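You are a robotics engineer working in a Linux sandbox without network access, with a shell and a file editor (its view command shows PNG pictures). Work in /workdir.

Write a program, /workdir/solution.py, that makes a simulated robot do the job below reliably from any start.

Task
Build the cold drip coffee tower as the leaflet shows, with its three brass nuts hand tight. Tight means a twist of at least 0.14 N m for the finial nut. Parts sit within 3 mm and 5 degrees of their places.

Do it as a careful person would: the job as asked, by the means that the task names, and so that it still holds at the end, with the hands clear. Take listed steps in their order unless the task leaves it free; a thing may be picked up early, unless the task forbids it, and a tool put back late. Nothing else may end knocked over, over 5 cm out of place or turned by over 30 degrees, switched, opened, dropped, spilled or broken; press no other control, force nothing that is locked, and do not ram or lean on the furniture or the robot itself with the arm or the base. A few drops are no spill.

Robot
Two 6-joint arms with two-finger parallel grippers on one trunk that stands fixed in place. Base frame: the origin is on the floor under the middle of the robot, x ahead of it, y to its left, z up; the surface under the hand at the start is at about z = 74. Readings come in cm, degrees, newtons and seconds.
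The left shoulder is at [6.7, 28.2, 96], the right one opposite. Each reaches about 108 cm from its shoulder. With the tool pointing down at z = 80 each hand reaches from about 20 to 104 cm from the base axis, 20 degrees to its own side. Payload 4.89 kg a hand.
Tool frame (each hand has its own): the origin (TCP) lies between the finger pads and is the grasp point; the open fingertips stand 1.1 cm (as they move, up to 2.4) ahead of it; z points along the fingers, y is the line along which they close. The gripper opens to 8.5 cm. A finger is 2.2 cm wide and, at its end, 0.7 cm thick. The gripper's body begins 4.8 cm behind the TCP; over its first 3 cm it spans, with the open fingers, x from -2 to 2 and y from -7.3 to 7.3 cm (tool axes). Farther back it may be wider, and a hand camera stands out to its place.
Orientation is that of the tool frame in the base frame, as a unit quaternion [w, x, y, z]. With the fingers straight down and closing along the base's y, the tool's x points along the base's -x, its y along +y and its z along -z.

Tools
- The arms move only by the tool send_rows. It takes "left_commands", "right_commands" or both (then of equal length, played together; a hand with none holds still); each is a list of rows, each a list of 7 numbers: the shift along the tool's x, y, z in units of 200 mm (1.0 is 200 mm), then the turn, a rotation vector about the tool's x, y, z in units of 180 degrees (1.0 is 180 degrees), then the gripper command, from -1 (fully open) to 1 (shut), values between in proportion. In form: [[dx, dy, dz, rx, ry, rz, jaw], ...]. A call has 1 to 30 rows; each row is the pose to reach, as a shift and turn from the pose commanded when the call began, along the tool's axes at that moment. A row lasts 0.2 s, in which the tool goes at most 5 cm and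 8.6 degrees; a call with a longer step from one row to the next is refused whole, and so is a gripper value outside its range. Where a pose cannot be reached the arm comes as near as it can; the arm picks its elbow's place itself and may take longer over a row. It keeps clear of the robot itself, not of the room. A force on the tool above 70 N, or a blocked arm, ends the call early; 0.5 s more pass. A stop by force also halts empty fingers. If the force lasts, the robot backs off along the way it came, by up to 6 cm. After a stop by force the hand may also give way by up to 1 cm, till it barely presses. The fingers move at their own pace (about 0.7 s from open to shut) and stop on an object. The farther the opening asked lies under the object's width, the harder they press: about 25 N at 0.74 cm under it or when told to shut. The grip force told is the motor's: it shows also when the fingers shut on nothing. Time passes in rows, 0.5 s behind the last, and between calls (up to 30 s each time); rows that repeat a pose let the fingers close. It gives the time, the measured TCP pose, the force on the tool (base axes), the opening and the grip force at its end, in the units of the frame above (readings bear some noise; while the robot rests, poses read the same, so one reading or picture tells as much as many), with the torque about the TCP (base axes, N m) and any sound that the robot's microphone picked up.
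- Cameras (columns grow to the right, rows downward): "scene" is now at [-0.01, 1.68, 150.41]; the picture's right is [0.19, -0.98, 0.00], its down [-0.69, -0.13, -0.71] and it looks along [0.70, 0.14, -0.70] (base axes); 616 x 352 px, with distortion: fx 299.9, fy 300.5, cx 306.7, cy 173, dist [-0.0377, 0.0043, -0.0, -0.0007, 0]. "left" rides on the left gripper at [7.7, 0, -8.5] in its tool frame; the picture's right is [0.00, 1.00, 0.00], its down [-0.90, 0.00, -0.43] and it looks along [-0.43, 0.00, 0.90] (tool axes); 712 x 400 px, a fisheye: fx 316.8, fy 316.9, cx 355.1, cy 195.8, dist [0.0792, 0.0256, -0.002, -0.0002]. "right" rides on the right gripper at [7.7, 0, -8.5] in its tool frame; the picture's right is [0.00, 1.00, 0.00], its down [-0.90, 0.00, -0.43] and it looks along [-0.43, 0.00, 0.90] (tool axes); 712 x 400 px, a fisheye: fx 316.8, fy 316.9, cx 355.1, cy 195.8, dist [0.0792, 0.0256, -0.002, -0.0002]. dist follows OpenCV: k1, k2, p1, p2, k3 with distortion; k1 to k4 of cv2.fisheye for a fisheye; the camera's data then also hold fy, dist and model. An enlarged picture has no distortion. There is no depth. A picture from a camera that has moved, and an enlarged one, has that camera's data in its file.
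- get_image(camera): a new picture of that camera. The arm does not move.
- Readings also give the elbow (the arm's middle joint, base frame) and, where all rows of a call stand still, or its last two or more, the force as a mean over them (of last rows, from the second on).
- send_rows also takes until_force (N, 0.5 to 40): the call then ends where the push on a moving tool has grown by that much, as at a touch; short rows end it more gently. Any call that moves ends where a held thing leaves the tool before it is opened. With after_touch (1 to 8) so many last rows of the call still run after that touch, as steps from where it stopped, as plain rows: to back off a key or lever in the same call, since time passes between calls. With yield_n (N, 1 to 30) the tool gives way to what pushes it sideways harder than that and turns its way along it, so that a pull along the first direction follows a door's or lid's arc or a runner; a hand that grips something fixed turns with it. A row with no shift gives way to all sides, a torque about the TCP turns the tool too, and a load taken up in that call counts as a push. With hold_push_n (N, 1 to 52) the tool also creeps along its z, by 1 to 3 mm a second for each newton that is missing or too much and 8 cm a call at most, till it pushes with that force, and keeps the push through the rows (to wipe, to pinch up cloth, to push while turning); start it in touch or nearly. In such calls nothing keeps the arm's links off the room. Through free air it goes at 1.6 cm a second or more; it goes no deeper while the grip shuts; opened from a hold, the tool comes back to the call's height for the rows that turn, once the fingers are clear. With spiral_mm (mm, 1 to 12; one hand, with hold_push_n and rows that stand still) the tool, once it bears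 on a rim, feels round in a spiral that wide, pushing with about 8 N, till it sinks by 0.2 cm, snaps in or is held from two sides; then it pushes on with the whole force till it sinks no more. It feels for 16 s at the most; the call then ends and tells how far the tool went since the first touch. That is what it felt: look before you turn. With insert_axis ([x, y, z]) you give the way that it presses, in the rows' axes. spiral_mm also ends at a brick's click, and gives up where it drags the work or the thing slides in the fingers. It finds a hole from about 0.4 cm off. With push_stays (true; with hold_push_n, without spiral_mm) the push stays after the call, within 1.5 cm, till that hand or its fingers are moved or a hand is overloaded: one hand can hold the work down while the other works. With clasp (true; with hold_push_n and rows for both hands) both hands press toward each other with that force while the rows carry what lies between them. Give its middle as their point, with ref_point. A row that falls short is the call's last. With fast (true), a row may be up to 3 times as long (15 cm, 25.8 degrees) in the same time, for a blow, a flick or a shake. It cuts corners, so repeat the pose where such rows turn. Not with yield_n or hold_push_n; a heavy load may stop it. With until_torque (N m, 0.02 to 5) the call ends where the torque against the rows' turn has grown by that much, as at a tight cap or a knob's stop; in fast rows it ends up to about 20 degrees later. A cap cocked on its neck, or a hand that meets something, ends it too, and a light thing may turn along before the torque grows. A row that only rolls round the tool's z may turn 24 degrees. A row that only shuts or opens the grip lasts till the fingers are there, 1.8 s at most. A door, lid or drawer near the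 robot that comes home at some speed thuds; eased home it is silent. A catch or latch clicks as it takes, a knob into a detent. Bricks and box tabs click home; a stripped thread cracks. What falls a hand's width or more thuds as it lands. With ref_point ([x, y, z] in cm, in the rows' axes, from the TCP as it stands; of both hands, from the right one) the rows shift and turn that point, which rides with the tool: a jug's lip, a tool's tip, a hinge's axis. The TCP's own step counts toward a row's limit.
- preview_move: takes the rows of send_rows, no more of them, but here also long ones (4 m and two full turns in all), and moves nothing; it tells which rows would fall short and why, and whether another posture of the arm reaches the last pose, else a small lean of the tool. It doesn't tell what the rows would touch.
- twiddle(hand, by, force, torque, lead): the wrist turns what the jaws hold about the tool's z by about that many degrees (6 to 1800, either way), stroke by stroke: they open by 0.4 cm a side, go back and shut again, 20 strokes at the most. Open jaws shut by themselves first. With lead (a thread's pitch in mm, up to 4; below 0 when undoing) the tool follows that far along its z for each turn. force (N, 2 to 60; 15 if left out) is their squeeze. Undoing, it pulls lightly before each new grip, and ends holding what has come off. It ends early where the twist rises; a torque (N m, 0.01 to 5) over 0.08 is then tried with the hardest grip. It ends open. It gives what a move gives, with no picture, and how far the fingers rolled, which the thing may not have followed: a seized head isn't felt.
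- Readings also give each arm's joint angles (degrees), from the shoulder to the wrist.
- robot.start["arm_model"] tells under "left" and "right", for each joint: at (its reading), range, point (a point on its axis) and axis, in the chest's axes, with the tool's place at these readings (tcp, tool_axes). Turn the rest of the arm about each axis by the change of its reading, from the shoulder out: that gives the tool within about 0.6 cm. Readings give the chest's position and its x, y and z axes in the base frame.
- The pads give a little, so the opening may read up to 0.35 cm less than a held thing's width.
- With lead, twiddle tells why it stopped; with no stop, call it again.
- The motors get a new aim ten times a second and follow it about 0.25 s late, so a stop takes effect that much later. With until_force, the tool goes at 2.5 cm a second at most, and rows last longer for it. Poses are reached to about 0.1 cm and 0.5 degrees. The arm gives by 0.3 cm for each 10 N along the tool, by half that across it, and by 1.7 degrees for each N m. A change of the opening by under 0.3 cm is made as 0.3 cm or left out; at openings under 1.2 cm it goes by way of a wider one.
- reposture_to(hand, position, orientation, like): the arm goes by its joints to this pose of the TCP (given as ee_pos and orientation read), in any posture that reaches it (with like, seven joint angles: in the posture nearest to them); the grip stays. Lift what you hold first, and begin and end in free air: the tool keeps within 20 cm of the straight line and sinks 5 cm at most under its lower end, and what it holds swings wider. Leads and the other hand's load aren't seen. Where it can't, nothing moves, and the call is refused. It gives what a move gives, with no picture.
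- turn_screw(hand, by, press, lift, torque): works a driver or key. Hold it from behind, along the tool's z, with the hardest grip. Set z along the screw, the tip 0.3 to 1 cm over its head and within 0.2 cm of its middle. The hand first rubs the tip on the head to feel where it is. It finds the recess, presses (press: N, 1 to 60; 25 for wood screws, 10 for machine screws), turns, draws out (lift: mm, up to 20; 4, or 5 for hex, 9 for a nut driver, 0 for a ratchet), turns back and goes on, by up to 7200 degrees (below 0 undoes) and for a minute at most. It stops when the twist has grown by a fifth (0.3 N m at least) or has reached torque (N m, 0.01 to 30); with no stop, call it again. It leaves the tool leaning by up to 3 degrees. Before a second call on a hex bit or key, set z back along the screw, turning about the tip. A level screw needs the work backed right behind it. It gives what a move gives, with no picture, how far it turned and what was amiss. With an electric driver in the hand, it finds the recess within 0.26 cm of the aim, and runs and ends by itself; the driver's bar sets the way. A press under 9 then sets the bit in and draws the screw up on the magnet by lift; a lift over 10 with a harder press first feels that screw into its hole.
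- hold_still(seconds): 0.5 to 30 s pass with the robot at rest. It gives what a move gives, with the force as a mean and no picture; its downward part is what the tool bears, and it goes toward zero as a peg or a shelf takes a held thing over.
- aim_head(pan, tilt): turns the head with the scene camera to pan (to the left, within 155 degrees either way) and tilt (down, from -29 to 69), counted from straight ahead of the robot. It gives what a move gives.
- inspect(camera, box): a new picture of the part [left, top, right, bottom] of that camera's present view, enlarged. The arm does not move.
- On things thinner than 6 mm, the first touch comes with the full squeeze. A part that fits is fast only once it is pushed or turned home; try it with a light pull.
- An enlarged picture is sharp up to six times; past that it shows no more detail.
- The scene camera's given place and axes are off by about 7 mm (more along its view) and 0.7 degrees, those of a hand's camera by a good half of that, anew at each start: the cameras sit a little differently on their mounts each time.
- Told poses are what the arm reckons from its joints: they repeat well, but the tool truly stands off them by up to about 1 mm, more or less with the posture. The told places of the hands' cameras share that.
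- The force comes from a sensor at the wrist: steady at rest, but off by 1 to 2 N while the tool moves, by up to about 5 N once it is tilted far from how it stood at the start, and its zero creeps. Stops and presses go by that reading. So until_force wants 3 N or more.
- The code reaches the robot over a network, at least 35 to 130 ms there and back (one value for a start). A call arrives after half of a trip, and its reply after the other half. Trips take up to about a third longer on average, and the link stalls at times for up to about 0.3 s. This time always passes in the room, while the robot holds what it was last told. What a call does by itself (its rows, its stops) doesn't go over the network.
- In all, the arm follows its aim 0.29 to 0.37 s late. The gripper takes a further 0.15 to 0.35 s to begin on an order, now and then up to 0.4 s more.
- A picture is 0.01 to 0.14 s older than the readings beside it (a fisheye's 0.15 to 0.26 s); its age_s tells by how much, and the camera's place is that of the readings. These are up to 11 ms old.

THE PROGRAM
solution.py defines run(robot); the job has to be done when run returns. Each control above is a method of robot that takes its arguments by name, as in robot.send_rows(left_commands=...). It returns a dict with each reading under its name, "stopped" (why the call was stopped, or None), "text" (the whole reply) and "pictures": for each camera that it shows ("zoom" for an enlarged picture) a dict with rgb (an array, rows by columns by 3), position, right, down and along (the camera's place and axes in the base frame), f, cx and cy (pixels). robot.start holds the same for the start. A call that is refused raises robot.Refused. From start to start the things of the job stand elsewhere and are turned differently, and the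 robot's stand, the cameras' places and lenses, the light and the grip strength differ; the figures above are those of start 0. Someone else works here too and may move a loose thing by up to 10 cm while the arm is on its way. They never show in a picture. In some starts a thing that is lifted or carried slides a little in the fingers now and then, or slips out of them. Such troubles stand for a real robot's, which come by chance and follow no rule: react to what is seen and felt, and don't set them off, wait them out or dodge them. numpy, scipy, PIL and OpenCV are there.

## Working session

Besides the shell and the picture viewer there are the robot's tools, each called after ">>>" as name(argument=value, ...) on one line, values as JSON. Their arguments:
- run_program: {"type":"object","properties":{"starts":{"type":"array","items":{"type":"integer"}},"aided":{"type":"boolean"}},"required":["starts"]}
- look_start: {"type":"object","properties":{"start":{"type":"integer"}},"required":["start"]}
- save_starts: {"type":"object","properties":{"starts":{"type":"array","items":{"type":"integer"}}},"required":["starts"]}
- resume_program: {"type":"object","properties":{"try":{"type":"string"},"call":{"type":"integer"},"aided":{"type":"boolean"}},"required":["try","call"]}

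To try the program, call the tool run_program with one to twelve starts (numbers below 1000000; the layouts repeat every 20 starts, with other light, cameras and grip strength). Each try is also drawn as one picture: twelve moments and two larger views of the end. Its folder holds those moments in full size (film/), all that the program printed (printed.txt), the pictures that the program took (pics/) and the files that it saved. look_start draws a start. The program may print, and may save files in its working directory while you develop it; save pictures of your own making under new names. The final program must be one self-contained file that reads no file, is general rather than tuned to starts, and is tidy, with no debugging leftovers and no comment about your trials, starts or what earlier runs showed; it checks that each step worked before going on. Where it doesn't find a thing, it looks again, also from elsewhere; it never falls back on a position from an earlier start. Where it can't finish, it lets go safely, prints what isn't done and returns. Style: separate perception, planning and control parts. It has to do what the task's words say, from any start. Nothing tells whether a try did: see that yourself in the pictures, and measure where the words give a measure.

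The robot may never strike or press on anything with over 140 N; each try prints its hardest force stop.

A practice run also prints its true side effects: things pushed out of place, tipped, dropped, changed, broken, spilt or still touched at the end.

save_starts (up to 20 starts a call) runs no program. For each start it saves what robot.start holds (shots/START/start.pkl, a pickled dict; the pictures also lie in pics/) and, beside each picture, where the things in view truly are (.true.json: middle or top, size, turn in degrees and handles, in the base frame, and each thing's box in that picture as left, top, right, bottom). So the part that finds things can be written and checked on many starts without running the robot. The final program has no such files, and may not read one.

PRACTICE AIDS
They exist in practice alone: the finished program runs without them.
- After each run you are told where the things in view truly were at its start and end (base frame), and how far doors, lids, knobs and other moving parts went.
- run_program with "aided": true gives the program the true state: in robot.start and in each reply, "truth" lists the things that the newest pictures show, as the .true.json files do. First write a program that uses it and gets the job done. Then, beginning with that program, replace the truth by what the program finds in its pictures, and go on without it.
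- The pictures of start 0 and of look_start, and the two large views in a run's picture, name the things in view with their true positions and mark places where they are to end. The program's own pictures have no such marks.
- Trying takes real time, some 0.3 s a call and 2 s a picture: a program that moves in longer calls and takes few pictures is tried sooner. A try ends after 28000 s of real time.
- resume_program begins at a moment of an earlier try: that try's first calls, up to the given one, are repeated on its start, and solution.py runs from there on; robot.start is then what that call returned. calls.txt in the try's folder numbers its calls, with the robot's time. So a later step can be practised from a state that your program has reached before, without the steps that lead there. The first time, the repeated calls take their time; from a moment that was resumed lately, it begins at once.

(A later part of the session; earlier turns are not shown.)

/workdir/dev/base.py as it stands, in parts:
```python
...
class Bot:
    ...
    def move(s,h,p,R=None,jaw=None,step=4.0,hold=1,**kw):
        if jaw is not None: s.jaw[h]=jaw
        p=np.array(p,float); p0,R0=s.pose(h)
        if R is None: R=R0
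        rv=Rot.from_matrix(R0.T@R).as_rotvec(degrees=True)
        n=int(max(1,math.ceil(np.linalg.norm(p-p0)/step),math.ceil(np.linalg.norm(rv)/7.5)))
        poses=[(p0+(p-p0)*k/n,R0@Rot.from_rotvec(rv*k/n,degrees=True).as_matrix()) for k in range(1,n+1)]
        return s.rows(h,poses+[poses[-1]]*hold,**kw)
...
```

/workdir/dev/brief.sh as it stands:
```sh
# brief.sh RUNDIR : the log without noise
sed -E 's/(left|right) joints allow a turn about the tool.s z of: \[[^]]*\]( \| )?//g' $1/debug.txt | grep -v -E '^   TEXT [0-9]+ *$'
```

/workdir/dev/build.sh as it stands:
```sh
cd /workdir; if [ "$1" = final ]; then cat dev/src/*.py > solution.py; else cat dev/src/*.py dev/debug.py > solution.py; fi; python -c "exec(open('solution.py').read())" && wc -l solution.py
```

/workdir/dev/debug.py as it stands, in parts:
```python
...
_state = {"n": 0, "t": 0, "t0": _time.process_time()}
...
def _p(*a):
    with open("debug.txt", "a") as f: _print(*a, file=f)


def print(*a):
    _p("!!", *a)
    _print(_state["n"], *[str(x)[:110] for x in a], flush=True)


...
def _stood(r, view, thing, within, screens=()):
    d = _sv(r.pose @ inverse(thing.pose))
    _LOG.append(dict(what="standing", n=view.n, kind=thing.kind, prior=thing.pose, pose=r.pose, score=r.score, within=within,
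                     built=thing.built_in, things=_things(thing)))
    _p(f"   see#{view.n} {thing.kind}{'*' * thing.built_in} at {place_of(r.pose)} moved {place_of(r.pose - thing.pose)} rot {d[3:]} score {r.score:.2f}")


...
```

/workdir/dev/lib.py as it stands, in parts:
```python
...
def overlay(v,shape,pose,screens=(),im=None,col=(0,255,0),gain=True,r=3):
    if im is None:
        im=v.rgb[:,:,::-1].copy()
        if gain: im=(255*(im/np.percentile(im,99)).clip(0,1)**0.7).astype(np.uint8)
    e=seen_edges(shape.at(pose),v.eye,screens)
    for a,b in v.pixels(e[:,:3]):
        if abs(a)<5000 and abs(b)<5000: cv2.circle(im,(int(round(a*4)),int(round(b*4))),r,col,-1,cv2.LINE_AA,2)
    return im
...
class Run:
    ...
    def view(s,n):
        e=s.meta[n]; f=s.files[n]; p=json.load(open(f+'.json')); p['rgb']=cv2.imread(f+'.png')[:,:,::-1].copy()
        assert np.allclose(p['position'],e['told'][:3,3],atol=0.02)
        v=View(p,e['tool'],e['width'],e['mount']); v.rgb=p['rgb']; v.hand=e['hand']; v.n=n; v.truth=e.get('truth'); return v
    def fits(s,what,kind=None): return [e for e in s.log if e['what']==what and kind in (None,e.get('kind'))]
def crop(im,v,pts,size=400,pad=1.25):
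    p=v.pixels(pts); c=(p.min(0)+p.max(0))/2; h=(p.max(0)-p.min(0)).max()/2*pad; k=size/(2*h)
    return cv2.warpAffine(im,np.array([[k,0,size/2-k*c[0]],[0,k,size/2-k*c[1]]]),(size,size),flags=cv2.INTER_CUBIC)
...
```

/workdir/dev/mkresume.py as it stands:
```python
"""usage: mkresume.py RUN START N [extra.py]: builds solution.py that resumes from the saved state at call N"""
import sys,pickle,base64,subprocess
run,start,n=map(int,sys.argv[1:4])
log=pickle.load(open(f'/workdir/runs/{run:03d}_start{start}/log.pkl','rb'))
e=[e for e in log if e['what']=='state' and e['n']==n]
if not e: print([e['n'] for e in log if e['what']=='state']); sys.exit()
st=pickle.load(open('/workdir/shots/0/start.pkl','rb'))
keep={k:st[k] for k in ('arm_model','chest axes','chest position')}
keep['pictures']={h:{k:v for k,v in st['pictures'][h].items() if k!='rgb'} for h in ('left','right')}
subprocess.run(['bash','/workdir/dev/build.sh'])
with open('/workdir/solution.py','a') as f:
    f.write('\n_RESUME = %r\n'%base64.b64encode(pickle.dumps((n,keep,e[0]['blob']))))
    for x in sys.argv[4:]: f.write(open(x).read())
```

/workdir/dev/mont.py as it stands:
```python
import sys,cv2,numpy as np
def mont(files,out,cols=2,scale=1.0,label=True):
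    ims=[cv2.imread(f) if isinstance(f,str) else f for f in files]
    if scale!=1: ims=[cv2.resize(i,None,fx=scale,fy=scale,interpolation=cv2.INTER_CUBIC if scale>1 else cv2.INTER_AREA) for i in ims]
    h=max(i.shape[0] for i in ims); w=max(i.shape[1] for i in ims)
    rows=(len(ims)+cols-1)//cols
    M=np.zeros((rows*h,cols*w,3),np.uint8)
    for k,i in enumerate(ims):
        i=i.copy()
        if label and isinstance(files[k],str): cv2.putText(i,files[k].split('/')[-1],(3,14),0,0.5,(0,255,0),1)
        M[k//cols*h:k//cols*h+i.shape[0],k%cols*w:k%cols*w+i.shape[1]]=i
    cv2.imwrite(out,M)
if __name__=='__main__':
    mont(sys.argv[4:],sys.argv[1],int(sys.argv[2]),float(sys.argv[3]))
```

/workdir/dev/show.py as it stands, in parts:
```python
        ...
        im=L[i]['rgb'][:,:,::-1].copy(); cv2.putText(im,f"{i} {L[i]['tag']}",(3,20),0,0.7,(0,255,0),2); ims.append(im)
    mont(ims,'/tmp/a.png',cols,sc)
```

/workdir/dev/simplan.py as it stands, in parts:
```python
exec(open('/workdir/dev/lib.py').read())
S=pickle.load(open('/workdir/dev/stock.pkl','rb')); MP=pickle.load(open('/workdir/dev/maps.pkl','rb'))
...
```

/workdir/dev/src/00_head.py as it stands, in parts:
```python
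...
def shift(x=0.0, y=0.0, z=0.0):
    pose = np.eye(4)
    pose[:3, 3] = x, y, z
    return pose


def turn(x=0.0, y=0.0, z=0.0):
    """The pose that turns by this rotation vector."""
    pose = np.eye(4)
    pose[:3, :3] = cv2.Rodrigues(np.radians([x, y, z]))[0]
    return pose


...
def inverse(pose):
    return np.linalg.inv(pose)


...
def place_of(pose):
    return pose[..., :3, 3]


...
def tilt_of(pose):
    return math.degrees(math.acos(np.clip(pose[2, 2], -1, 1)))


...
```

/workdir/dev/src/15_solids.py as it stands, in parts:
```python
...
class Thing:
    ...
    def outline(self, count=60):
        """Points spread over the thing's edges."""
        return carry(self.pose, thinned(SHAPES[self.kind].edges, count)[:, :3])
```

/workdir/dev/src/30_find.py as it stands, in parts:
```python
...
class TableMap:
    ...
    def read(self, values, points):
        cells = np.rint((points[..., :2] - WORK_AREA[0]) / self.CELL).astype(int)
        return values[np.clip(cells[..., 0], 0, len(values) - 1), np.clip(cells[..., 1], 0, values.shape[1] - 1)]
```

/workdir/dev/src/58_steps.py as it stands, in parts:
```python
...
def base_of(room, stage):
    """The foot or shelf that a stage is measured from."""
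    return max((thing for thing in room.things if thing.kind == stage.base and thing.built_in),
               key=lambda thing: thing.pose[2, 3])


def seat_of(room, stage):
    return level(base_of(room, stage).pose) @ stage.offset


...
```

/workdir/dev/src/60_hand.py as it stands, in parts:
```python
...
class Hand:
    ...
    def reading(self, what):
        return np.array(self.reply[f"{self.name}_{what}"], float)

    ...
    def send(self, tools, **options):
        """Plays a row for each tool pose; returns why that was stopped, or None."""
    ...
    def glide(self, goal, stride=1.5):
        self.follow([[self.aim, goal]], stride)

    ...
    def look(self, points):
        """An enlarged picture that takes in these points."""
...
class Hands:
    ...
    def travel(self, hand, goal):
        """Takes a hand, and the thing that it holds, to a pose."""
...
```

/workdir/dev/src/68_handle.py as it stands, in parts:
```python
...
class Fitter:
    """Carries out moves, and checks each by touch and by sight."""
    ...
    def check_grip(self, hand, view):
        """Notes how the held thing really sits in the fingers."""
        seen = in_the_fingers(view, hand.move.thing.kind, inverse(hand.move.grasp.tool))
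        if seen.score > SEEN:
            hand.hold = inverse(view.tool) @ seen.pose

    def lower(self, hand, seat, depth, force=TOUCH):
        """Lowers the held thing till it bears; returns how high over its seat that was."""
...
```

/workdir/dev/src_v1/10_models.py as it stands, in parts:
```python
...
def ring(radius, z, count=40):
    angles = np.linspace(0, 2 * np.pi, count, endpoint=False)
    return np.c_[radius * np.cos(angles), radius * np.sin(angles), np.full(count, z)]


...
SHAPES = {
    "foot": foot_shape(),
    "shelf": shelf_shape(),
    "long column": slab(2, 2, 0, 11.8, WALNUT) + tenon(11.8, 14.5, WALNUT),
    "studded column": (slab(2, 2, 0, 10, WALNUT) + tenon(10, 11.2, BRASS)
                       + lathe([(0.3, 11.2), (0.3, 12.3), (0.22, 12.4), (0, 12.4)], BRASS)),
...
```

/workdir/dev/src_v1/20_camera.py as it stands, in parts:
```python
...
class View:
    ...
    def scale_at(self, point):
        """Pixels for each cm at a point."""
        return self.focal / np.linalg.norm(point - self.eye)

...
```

```bash
cd /workdir; for s in 0 1 3 11; do echo == $s; bash dev/brief.sh runs/017_start$s | cut -c1-190 | awk '/FIT|PARK/{on=/FIT shelf/} on' | grep -v -E "follow#|grip |free off"; done | head -120
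```

```text
== 0
[194 t=503 cpu=40] FIT shelf left pitch 0 from [75.36 38.35 75.31] to [75.08 13.28 87.8 ]
   see#198 foot* at [75.12 13.44 74.  ] moved [0.04 0.16 0.  ] rot [-0.    0.    0.03] score 0.61
   see#200 shelf at [75.41 38.44 75.4 ] moved [0.05 0.09 0.08] rot [-0.16  0.35 -0.11] score 0.93
   held#208 shelf slip [ 0.06 -0.03 -0.06  0.1  -0.05 -0.05] score 0.82
   feel#212 touch off [-0.14 -0.15  3.9 ] F [ 0.  -0.5  0.9] T [ 0.05 -0.03  0.02]
   proud 2.73 side [-0.02 -0.07]
   held#215 shelf slip [ 0.05 -0.02 -0.02  0.02 -0.49  0.  ] score 0.60
   feel#220 touch off [0.   0.06 1.15] F [ 1.5 -0.2  0.9] T [0.02 0.19 0.02]
   proud -0.04 side [-0.03  0.02]
   see#223 shelf* at [75.1  13.32 87.8 ] moved [0.02 0.05 0.  ] rot [0.   0.   0.02] score 0.97
[373 t=954 cpu=48] FIT shelf left pitch 20 from [103.54  20.9   74.08] to [75.11 13.34 99.  ]
   see#376 shelf* at [75.08 13.38 87.8 ] moved [-0.03  0.05  0.  ] rot [ 0.    0.   -0.23] score 0.90
   see#379 shelf at [103.5   20.93  73.99] moved [-0.04  0.03 -0.09] rot [-0.54 -0.13 -0.02] score 0.92
   STOP 385 send_rows stopped in row 15 (left hand): the held thing left the tool; the commanded pose is now the measured one
   TEXT 385 heard: thud
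!! Setback: the shelf slipped out of the fingers
   search shelf from [ 98.75  21.7  104.65]
   strayed shelf [389, 393, 397] at [99.69 21.54 74.52] tilt 0 score 0.56
[397 t=1013 cpu=51] FIT shelf left pitch 10 from [99.69 21.53 73.92] to [75.08 13.38 99.  ]
   see#400 shelf* at [75.07 13.38 87.8 ] moved [-0.01 -0.01  0.  ] rot [0.   0.   0.08] score 0.96
   see#403 shelf at [99.73 21.54 74.  ] moved [0.04 0.01 0.08] rot [-0.06 -0.15  0.  ] score 0.91
   held#411 shelf slip [-0.   -0.   -0.    0.   -0.02 -0.35] score 0.68
   feel#415 touch off [-0.03  0.02  2.34] F [ 0.9 -1.2  1.7] T [ 0.26  0.18 -0.01]
   proud 1.15 side [-0.06  0.05]
   feel#416 touch off [0.01 0.01 1.83] F [ 0.5 -1.1  1.1] T [0.18 0.02 0.  ]
   held#419 shelf slip [-0.03  0.   -0.01  0.01 -0.36 -0.34] score 0.75
   feel#423 touch off [0.08 0.02 2.23] F [ 0.9 -0.5  1.2] T [0.07 0.09 0.02]
   proud 1.03 side [0.01 0.05]
   feel#424 touch off [-0.02  0.01  1.79] F [ 1.3 -0.2  1. ] T [0.08 0.07 0.01]
   held#427 shelf slip [-0.08  0.   -0.03  0.   -0.55 -0.29] score 0.62
   feel#431 touch off [ 0.02 -0.03  2.24] F [ 0.9 -0.5  1.1] T [ 0.11  0.07 -0.02]
   proud 1.05 side [0.03 0.02]
   feel#432 touch off [-0.02  0.06  1.46] F [ 0.9 -0.7  1.9] T [0.12 0.07 0.  ]
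!! Setback: the shelf doesn't go home
   held#436 shelf slip [-0.11  0.   -0.01  0.    0.05 -0.12] score 0.30
   feel#440 touch off [-0.19 -0.06  1.02] F [0.6 1.  1.8] T [-0.1   0.1   0.01]
   proud -0.20 side [-0.05 -0.04]
   see#443 shelf at [85.43 60.44 74.01] moved [-0.17  0.04  0.01] rot [-0.37  0.12 -0.05] score 0.80
[443 t=1134 cpu=53] FIT shelf left pitch 0 from [85.43 60.44 74.01] to [75.07 13.38 99.  ]
   see#446 shelf* at [75.07 13.38 87.8 ] moved [ 0.  0. -0.] rot [ 0.    0.   -0.18] score 0.85
   see#448 shelf at [85.44 60.42 74.01] moved [ 0.01 -0.01 -0.  ] rot [-0.12 -0.06  0.04] score 0.96
   held#456 shelf slip [ 0.03 -0.03 -0.05  0.07 -0.44  0.35] score 0.61
   feel#460 touch off [0.02 0.02 1.62] F [ 0.9 -0.1  1.2] T [ 0.07  0.14 -0.01]
   proud 0.46 side [-0.01  0.02]
   feel#461 touch off [0.03 0.02 0.82] F [ 0.7 -0.2  2.3] T [0.01 0.03 0.05]
   see#464 shelf* at [75.11 13.43 99.  ] moved [0.04 0.06 0.  ] rot [ 0.   -0.   -0.13] score 0.52
== 1
[200 t=540 cpu=39] FIT shelf left pitch 0 from [75.56 27.88 75.38] to [71.61  1.06 87.8 ]
   see#204 foot* at [71.7   1.01 74.  ] moved [ 0.09 -0.05  0.  ] rot [ 0.   -0.    0.01] score 0.51
   see#206 shelf at [75.45 27.95 75.48] moved [-0.12  0.07  0.11] rot [ 0.89 -0.38 -0.22] score 0.94
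   held#214 shelf slip [-0.12  0.02  0.19 -0.03 -0.41  0.1 ] score 0.83
   feel#219 touch off [ 0.11 -0.07  1.3 ] F [-0.3  1.2  0.2] T [-0.1  -0.03  0.01]
   proud 0.12 side [ 0.04 -0.03]
   see#222 shelf* at [71.68  1.03 87.8 ] moved [ 0.07 -0.03  0.  ] rot [ 0.   -0.    0.06] score 0.68
[336 t=880 cpu=44] FIT shelf left pitch 0 from [91.89 26.24 75.18] to [71.57  1.05 99.  ]
   see#339 shelf* at [71.64  1.07 87.8 ] moved [0.08 0.02 0.  ] rot [ 0.   -0.   -0.06] score 0.78
   see#342 shelf at [91.78 26.31 75.33] moved [-0.11  0.07  0.15] rot [-0.92 -0.47 -0.26] score 0.67
   held#350 shelf slip [-0.04  0.05 -0.02 -0.06 -0.11 -0.19] score 0.31
   feel#354 touch off [-0.07 -0.03  1.38] F [ 0.  -0.3 -1.9] T [-0.01  0.    0.02]
   proud 0.18 side [-0.05 -0.  ]
   see#357 shelf* at [71.64  1.06 99.  ] moved [0.07 0.01 0.  ] rot [ 0.   -0.   -0.08] score 0.74
== 3
[165 t=435 cpu=38] FIT shelf left pitch 0 from [68.12 24.86 75.14] to [74.24  0.17 87.8 ]
   see#169 foot* at [74.29  0.15 74.  ] moved [ 0.05 -0.02  0.  ] rot [-0.   -0.    0.03] score 0.60
   see#171 shelf at [68.13 24.98 75.35] moved [0.01 0.12 0.22] rot [-1.   -0.16  0.31] score 0.90
   held#179 shelf slip [-0.01 -0.03 -0.    0.02  0.43 -0.33] score 0.82
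   feel#184 touch off [ 0.05 -0.05  1.16] F [0.3 0.  1. ] T [-0.02  0.04 -0.01]
   proud -0.00 side [ 0.01 -0.01]
   see#187 shelf* at [74.24  0.14 87.8 ] moved [-0.   -0.03 -0.  ] rot [0.   0.   0.19] score 0.81
[300 t=772 cpu=43] FIT shelf left pitch 0 from [97.7  28.57 75.3 ] to [74.22  0.16 99.  ]
   see#303 shelf* at [74.29  0.16 87.8 ] moved [ 0.07 -0.01  0.  ] rot [-0.   -0.   -0.01] score 0.87
   see#306 shelf at [97.67 28.52 75.31] moved [-0.03 -0.05  0.01] rot [-0.03 -0.23 -0.  ] score 0.90
   held#314 shelf slip [-0.04 -0.01  0.05 -0.06  0.32  0.35] score 0.67
   feel#318 touch off [-0.14 -0.26  2.31] F [-0.2 -0.2  0.3] T [ 0.02 -0.07 -0.01]
   proud 1.13 side [-0.02 -0.11]
   feel#319 touch off [-0.02  0.11  0.89] F [0.7 0.3 1.2] T [ 0.01  0.02 -0.01]
   see#322 shelf* at [74.25  0.17 99.  ] moved [0.03 0.   0.  ] rot [-0.   -0.    0.22] score 0.38
== 11
[140 t=386 cpu=35] FIT shelf left pitch 0 from [73.51 32.01 75.39] to [75.14 10.6  87.8 ]
   see#144 foot* at [75.03 10.74 74.  ] moved [-0.12  0.14 -0.  ] rot [0.   0.   0.21] score 0.59
   see#147 shelf at [73.59 32.05 75.35] moved [ 0.08  0.04 -0.04] rot [ 0.27  0.08 -0.01] score 0.95
   held#155 shelf slip [-0.02  0.    0.01  0.05  0.03 -0.15] score 0.75
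   feel#160 touch off [-0.11 -0.09  1.2 ] F [-0.9  0.2  0.4] T [ 0.05 -0.05  0.02]
   proud 0.01 side [-0.04 -0.02]
   see#163 shelf* at [75.06 10.6  87.8 ] moved [-0.09  0.   -0.  ] rot [-0.    0.    0.29] score 0.70
[282 t=753 cpu=41] FIT shelf left pitch 0 from [92.97 32.86 75.26] to [74.97 10.65 99.  ]
   see#284 shelf* at [75.05 10.72 87.8 ] moved [ 0.08  0.07 -0.  ] rot [ 0.   -0.   -0.13] score 0.96
   see#287 shelf at [93.03 32.89 75.29] moved [0.06 0.04 0.03] rot [-0.3  -0.26  0.01] score 0.96
   held#295 shelf slip [ 0.09  0.01  0.06 -0.1   0.46  0.32] score 0.57
   feel#299 touch off [-0.09 -0.05  2.36] F [-0.5  0.   0.8] T [ 0.   -0.06  0.02]
   proud 1.17 side [-0.09 -0.07]
   feel#300 touch off [0.03 0.01 1.96] F [-0.7  0.1  1.6] T [-0.05 -0.15  0.02]
   held#303 shelf slip [ 0.09  0.01  0.07 -0.11  0.48  0.21] score 0.56
   feel#307 touch off [0.02 0.09 2.35] F [-0.6  0.   0. ] T [-0.08 -0.09  0.03]
   proud 1.14 side [0.01 0.03]
   feel#308 touch off [0.03 0.02 1.23] F [0.  0.4 1.1] T [-0.06 -0.08  0.02]
   held#311 shelf slip [ 0.18 -0.    0.02 -0.01 -1.29  0.14] score 0.31
   feel#315 touch off [-0.04  0.05  2.47] F [-0.8 -0.4  0.4] T [ 0.11 -0.15  0.03]
   proud 1.25 side [0.01 0.1 ]
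   feel#316 touch off [ 0.04 -0.05  1.6 ] F [-0.9  0.7  1.7] T [-0.12  0.02  0.01]
!! Setback: the shelf doesn't go home
   held#321 shelf slip [ 0.1  -0.03  0.01 -0.02 -1.21 -0.01] score 0.38
   feel#325 touch off [ 0.05 -0.    1.35] F [-0.8  0.1  0. ] T [-0.11 -0.07  0.04]
   proud 0.15 side [-0.02 -0.05]
   see#328 shelf at [85.5  55.58 73.89] moved [-0.1  -0.02 -0.11] rot [ 0.07  0.43 -0.03] score 0.91
[328 t=871 cpu=42] FIT shelf left pitch 0 from [85.5  55.58 73.89] to [75.05 10.72 99.  ]
   see#331 shelf* at [75.03 10.72 87.8 ] moved [-0.02 -0.   -0.  ] rot [ 0.    0.   -0.04] score 0.81
   see#334 shelf at [85.49 55.6  73.95] moved [-0.01  0.02  0.06] rot [-0.07 -0.04 -0.07] score 0.84
   held#342 shelf slip [ 0.04  0.04  0.03  0.02  0.06 -0.3 ] score 0.85
   feel#347 touch off [0.01 0.   1.16] F [-0.6  0.6  0.9] T [-0.1  -0.13  0.03]
   proud -0.03 side [-0.01 -0.01]
   see#350 shelf* at [75.01 10.77 99.  ] moved [-0.04  0.05 -0.  ] rot [0.   0.   0.08] score 0.64
```

```bash
cd /workdir; cat > /tmp/x4.py <<'E'

def _insert(self, hand, move, stage):
    thing, base = move.thing, base_of(self.room, stage)
    spin = inverse(seat_of(self.room, stage)) @ move.seat
    rng = np.random.default_rng(0)
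    def tell(tag):
        r = hand.robot.get_image(camera="scene")
        cols = [(t["yaw"], *t["centre"]) for t in r["truth"] if "studded" in t["name"]]
        sh = [(t["yaw"], *t["centre"], t["foot_top_z"]) for t in r["truth"] if "shelf" in t["name"] and t["centre"][2] > 95]
        _p(f"## {tag} t={_state['t']} proud {(thing.pose - seat)[:3, 3]} F {hand.reading('contact_force')} {sh} {cols}")
    for attempt in range(12):
        self.hands.travel(hand, shift(z=stage.hover) @ move.seat @ move.grasp.tool)
        self.check_grip(hand, hand.look(thing.outline()))
        seat = seat_of(self.room, stage) @ spin
        off = shift(*rng.normal(0, 0.05, 2)) @ seat @ turn(z=rng.normal(0, 0.3))
        proud = self.lower(hand, off, stage.depth)
        tell(f"lowered {attempt}")
        if proud > 0.2:
            down = [float(part) for part in -hand.aim[2, :3]]
            if attempt % 2 == 0:
                hand.send([hand.aim] * 5, hold_push_n=10, spiral_mm=5, insert_axis=down)
            else:
                here, k = hand.aim, np.arange(25)
                size = np.sin(np.pi * k / 24) ** 0.7
                mid = shift(*place_of(thing.pose))
                hand.send([shift(0.35 * s * math.cos(a * 0.9), 0.35 * s * math.sin(a * 0.9)) @ mid @ turn(z=1.5 * s * math.sin(a * 0.55)) @ inverse(mid) @ here for a, s in zip(k, size)], hold_push_n=4)
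            hand.aim = hand.tool
            tell("spiral" if attempt % 2 == 0 else "wiggle")
        hand.glide(shift(z=3) @ hand.aim, 0.4)
    raise ValueError("done")
Fitter.insert = _insert
E
python dev/mkresume.py 17 11 282 /tmp/x4.py
```

```text
2192 solution.py
```

>>> resume_program(try="017_start11", call=282, aided=true)

```text
start 11: the program ran to its end; ended at 1075 s after 125 calls; force stops 0; side effects: cd shelf1 is still touched; picture: runs/022_start11/film.png
truly, at the start (base frame, cm): tower foot middle [77.2, 13.3, 75.7], turned 157.0 degrees; long column middle [84.5, -17.7, 82.2], turned -76.0 degrees; studded column middle [78.7, -19.1, 81.2], turned -76.0 degrees; long column middle [85.8, -22.7, 82.2], turned -76.0 degrees; studded column middle [79.9, -24.2, 81.2], turned -76.0 degrees; long column middle [87.0, -27.8, 82.2], turned -76.0 degrees; studded column middle [81.1, -29.2, 81.2], turned -76.0 degrees; tower shelf middle [73.3, 33.5, 76.0], turned 14.0 degrees; tower shelf middle [94.7, 33.0, 76.0], turned -86.0 degrees; carafe middle [85.8, 52.5, 78.0], turned 169.0 degrees; carafe funnel middle [64.3, 48.2, 75.0], turned -87.0 degrees; filter holder middle [73.0, 49.2, 75.5], turned -147.0 degrees; filter disc middle [92.6, 9.0, 75.1], turned 0.0 degrees; amber grounds barrel middle [99.7, -19.1, 76.9], turned 36.0 degrees; drip spreader middle [66.7, -25.7, 74.8], turned 161.0 degrees; drip valve middle [64.0, -8.3, 75.7], turned -129.0 degrees
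truly, at the end (base frame, cm): tower foot middle [74.8, 9.8, 75.7], turned 153.0 degrees; long column middle [81.4, 11.1, 83.2], turned -27.0 degrees; studded column middle [81.4, 11.1, 95.2], turned -118.0 degrees; long column middle [71.7, 15.9, 83.2], turned -28.0 degrees; studded column middle [71.7, 15.9, 95.2], turned 62.0 degrees; long column middle [72.4, 5.1, 83.2], turned 63.0 degrees; studded column middle [72.4, 5.1, 95.2], turned 63.0 degrees; tower shelf middle [74.5, 9.3, 88.4], turned 153.0 degrees; tower shelf middle [74.3, 9.3, 103.5], turned 154.0 degrees; carafe middle [75.2, 10.7, 80.0], turned 133.0 degrees; carafe funnel middle [75.2, 10.7, 84.1], turned -118.0 degrees; filter holder middle [75.1, 10.6, 89.0], turned -165.0 degrees; filter disc middle [75.1, 10.6, 90.5], turned 26.0 degrees; amber grounds barrel middle [75.2, 10.6, 92.7], turned 60.0 degrees; drip spreader middle [75.3, 10.7, 95.7], turned -179.0 degrees; drip valve middle [64.0, -8.3, 75.7], turned -129.0 degrees
Traceback (most recent call last):
  File "solution.py", line 2188, in run
    _run(_Spy(robot))
    ~~~~^^^^^^^^^^^^^
  File "solution.py", line 2024, in run
    part()
    ~~~~^^
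  File "solution.py", line 2004, in build
    self.advance()
    ~~~~~~~~~~~~^^
  File "solution.py", line 2057, in outer
    r = inner(*a, **k)
  File "solution.py", line 1995, in advance
    self.fitter.fit(move, stage)
    ~~~~~~~~~~~~~~~^^^^^^^^^^^^^
  File "solution.py", line 2057, in outer
    r = inner(*a, **k)
  File "solution.py", line 1921, in fit
    thing.pose = self.insert(hand, move, stage)
                 ~~~~~~~~~~~^^^^^^^^^^^^^^^^^^^
  File "solution.py", line 2224, in _insert
    raise ValueError("done")
ValueError: done
```

```bash
cd /workdir; bash dev/brief.sh runs/022_start11 | grep -E "^##|STOP|held|went|!!" | cut -c1-230
```

```text
   held#294 shelf slip [ 0.07 -0.02  0.22  0.01  0.55  0.26] score 0.58
## lowered 0 t=798.8 proud [-0.09 -0.01  1.11] F [-0.7 -0.4  1.9] [(154.0, 74.2, 9.2, 100.7, [100.1, 101.3])] [(-117.0, 81.4, 11.1, 95.2), (63.0, 71.7, 15.9, 95.2), (64.0, 72.4, 5.1, 95.2)]
   TEXT 300 the left tool went since the first touch: [-0.22, -0.46, 0.05]
## spiral t=816.2 proud [-0.32 -0.45  1.14] F [0.7 0.9 6.4] [(154.0, 74.0, 8.8, 100.7, [100.1, 101.4])] [(-118.0, 81.2, 10.8, 95.2), (62.0, 71.6, 15.6, 95.2), (63.0, 72.2, 4.9, 95.2)]
   held#304 shelf slip [ 0.07 -0.01  0.22  0.02  0.48  0.25] score 0.57
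## lowered 1 t=832.9 proud [-0.13 -0.05  1.1 ] F [-0.3 -0.2  0.9] [(154.0, 74.2, 9.2, 100.7, [100.1, 101.3])] [(-118.0, 81.4, 11.1, 95.2), (63.0, 71.7, 15.9, 95.2), (63.0, 72.4, 5.1, 95.2)]
## wiggle t=838.7 proud [-0.05  0.01  1.08] F [-1.3 -0.2  0.9] [(153.0, 74.3, 9.2, 100.7, [100.1, 101.3])] [(-118.0, 81.5, 11.1, 95.2), (63.0, 71.7, 15.9, 95.2), (63.0, 72.4, 5.1, 95.2)]
   held#314 shelf slip [ 0.09 -0.02  0.23 -0.02  0.51  0.27] score 0.58
## lowered 2 t=857.9 proud [ 0.12  0.07 -0.  ] F [0.1 0.2 0.8] [(153.0, 74.4, 9.3, 99.6, [99.0, 100.2])] [(-118.0, 81.4, 11.1, 95.2), (63.0, 71.7, 15.9, 95.2), (63.0, 72.4, 5.1, 95.2)]
   held#323 shelf slip [ 0.08 -0.03  0.22 -0.01  0.42  0.24] score 0.59
## lowered 3 t=874.7 proud [-0.1  -0.04  1.09] F [-0.6  0.   1.2] [(154.0, 74.2, 9.2, 100.7, [100.1, 101.3])] [(-118.0, 81.4, 11.1, 95.2), (63.0, 71.7, 15.9, 95.2), (63.0, 72.4, 5.1, 95.2)]
## wiggle t=880.5 proud [-0.08  0.01  1.09] F [-0.5 -0.1  2.8] [(153.0, 74.2, 9.2, 100.7, [100.1, 101.3])] [(-118.0, 81.4, 11.1, 95.2), (63.0, 71.7, 15.9, 95.2), (63.0, 72.4, 5.1, 95.2)]
   held#333 shelf slip [ 0.09 -0.01  0.21  0.03  0.42  0.31] score 0.55
## lowered 4 t=897.1 proud [-0.13 -0.05  1.12] F [-0.2  0.3  0.4] [(153.0, 74.1, 9.2, 100.7, [100.1, 101.3])] [(-118.0, 81.4, 11.1, 95.2), (63.0, 71.7, 15.9, 95.2), (63.0, 72.3, 5.1, 95.2)]
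   TEXT 339 the left tool went since the first touch: [-0.21, -0.46, 0.03]
## spiral t=914.5 proud [-0.38 -0.52  1.18] F [0.5 0.8 6.1] [(153.0, 73.9, 8.7, 100.7, [100.1, 101.4])] [(-118.0, 81.3, 10.8, 95.2), (62.0, 71.6, 15.6, 95.2), (63.0, 72.2, 4.8, 95.2)]
   held#343 shelf slip [ 0.1  -0.01  0.17 -0.01  0.48  0.3 ] score 0.53
## lowered 5 t=931.1 proud [-0.09  0.02  1.15] F [0.1 0.3 0.4] [(153.0, 74.2, 9.2, 100.7, [100.1, 101.3])] [(-118.0, 81.4, 11.1, 95.2), (62.0, 71.7, 15.9, 95.2), (63.0, 72.3, 5.1, 95.2)]
## wiggle t=936.9 proud [-0.08 -0.01  1.15] F [-0.9 -0.4  1. ] [(153.0, 74.2, 9.2, 100.7, [100.1, 101.3])] [(-117.0, 81.4, 11.1, 95.2), (62.0, 71.7, 15.9, 95.2), (64.0, 72.3, 5.1, 95.2)]
   held#353 shelf slip [ 0.09 -0.01  0.18 -0.    0.43  0.32] score 0.57
## lowered 6 t=956.1 proud [0.06 0.07 0.07] F [-0.5  0.1  1.6] [(153.0, 74.3, 9.3, 99.6, [99.0, 100.2])] [(-117.0, 81.4, 11.1, 95.2), (62.0, 71.7, 15.9, 95.2), (64.0, 72.3, 5.1, 95.2)]
   held#362 shelf slip [ 0.06 -0.05  0.27 -0.02  0.29  0.31] score 0.70
## lowered 7 t=975.8 proud [ 0.08  0.05 -0.05] F [-0.2  0.   0.9] [(154.0, 74.4, 9.3, 99.6, [99.0, 100.2])] [(-117.0, 81.4, 11.1, 95.2), (62.0, 71.7, 15.9, 95.2), (64.0, 72.3, 5.1, 95.2)]
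   held#371 shelf slip [ 0.07 -0.02  0.22  0.    0.36  0.22] score 0.60
## lowered 8 t=995.4 proud [-0.01  0.04  0.01] F [ 0.1 -0.1  1.7] [(153.0, 74.3, 9.3, 99.6, [99.0, 100.2])] [(-117.0, 81.4, 11.1, 95.2), (63.0, 71.7, 15.9, 95.2), (64.0, 72.3, 5.1, 95.2)]
   held#380 shelf slip [ 0.09 -0.01  0.22  0.    0.45  0.35] score 0.58
## lowered 9 t=1014.8 proud [-0.03  0.08 -0.01] F [ 0.  -0.4  1.4] [(153.0, 74.3, 9.3, 99.6, [99.0, 100.2])] [(-117.0, 81.3, 11.1, 95.2), (63.0, 71.6, 15.9, 95.2), (63.0, 72.2, 5.1, 95.2)]
   held#389 shelf slip [ 0.07 -0.03  0.21  0.03  0.38  0.25] score 0.61
## lowered 10 t=1031.4 proud [-0.13 -0.02  1.14] F [-0.3 -0.2  1.4] [(154.0, 74.2, 9.2, 100.7, [100.1, 101.4])] [(-117.0, 81.4, 11.1, 95.2), (63.0, 71.7, 15.9, 95.2), (63.0, 72.3, 5.1, 95.2)]
   TEXT 395 the left tool went since the first touch: [-0.17, -0.45, 0.05]
## spiral t=1048.8 proud [-0.31 -0.51  1.12] F [0.5 1.  6.9] [(154.0, 74.0, 8.7, 100.7, [100.1, 101.4])] [(-119.0, 81.3, 10.8, 95.2), (62.0, 71.6, 15.6, 95.2), (62.0, 72.2, 4.8, 95.2)]
   held#399 shelf slip [ 0.1  -0.    0.18 -0.01  0.42  0.31] score 0.54
## lowered 11 t=1065.3 proud [-0.01  0.07  1.1 ] F [-0.4 -0.5  1.1] [(154.0, 74.3, 9.3, 100.7, [100.0, 101.3])] [(-118.0, 81.4, 11.1, 95.2), (62.0, 71.7, 15.9, 95.2), (63.0, 72.3, 5.1, 95.2)]
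## wiggle t=1071.1 proud [-0.06  0.05  1.16] F [ 0.3 -0.2  2.9] [(154.0, 74.2, 9.3, 100.7, [100.0, 101.4])] [(-118.0, 81.4, 11.1, 95.2), (62.0, 71.7, 15.9, 95.2), (63.0, 72.3, 5.1, 95.2)]
```

```bash
cd /workdir; cat > /tmp/a.py <<'E'
exec(open('/workdir/dev/lib.py').read())
ims=[]
for run,s in ((17,1),(17,0)):
    r=Run(run,s)
    for e in r.fits('standing','nut'):
        if e['built'] or (tilt_of(e['pose'])<45 and e['score']>0.9): continue
        v=r.view(e['n']); t=Thing('nut',e['pose'])
        pts=t.middle+ring(1.8,0)
        im=crop(overlay(v,SHAPES['nut'],e['pose'],r=2),v,pts,300)
        cv2.putText(im,f"{s}#{e['n']} {'L' if t.lying else 'U'} {e['score']:.2f} {v.scale_at(t.middle):.0f}",(5,20),0,0.6,(0,0,255),2); ims.append(im)
while len(ims)%6: ims.append(ims[0]*0)
cv2.imwrite('/tmp/a.png',np.vstack([np.hstack(ims[i:i+6]) for i in range(0,len(ims),6)]))
E
python /tmp/a.py
```

```text
(no output)
```

View /tmp/a.png

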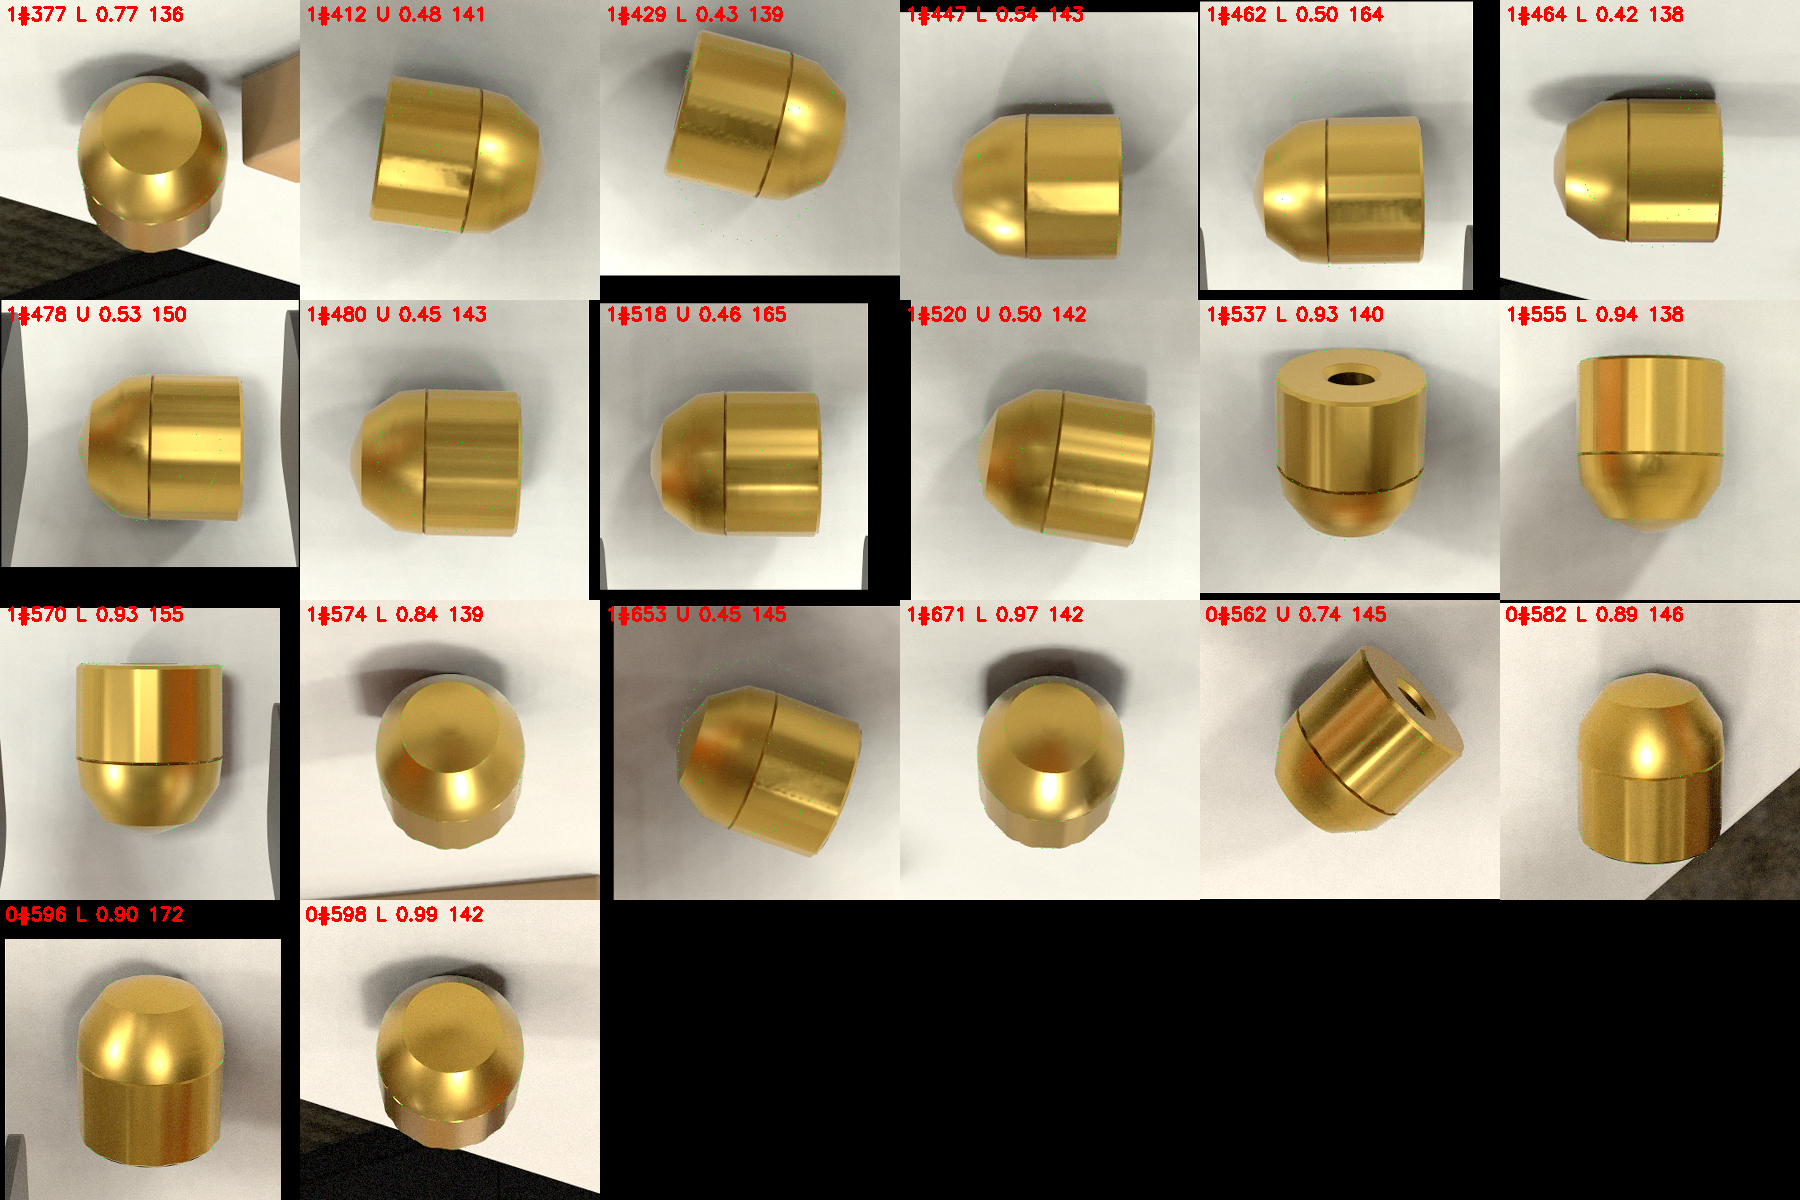

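```bash
cd /workdir; cat > /tmp/a.py <<'E'
exec(open('/workdir/dev/lib.py').read())
ims=[]
for run,s in ((17,0),(17,1),(17,3),(17,11)):
    r=Run(run,s)
    for e in r.fits('held'):
        if e['score']>0.45 or e['kind']=='nut': continue
        v=r.view(e['n']); t=Thing(e['kind'],e['pose'])
        im=overlay(v,SHAPES[e['kind']],e['prior'],col=(255,0,0),r=5); im=overlay(v,SHAPES[e['kind']],e['pose'],im=im,r=5)
        im=crop(im,v,t.outline(),450,1.15)
        cv2.putText(im,f"{s}#{e['n']} {e['kind']} {e['score']:.2f} {v.scale_at(t.middle):.0f}",(5,20),0,0.6,(0,0,255),2); ims.append(im)
while len(ims)%4: ims.append(ims[0]*0)
cv2.imwrite('/tmp/a.png',np.vstack([np.hstack(ims[i:i+4]) for i in range(0,min(12,len(ims)),4)])); print(len(ims))
E
python /tmp/a.py
```

```text
12
```

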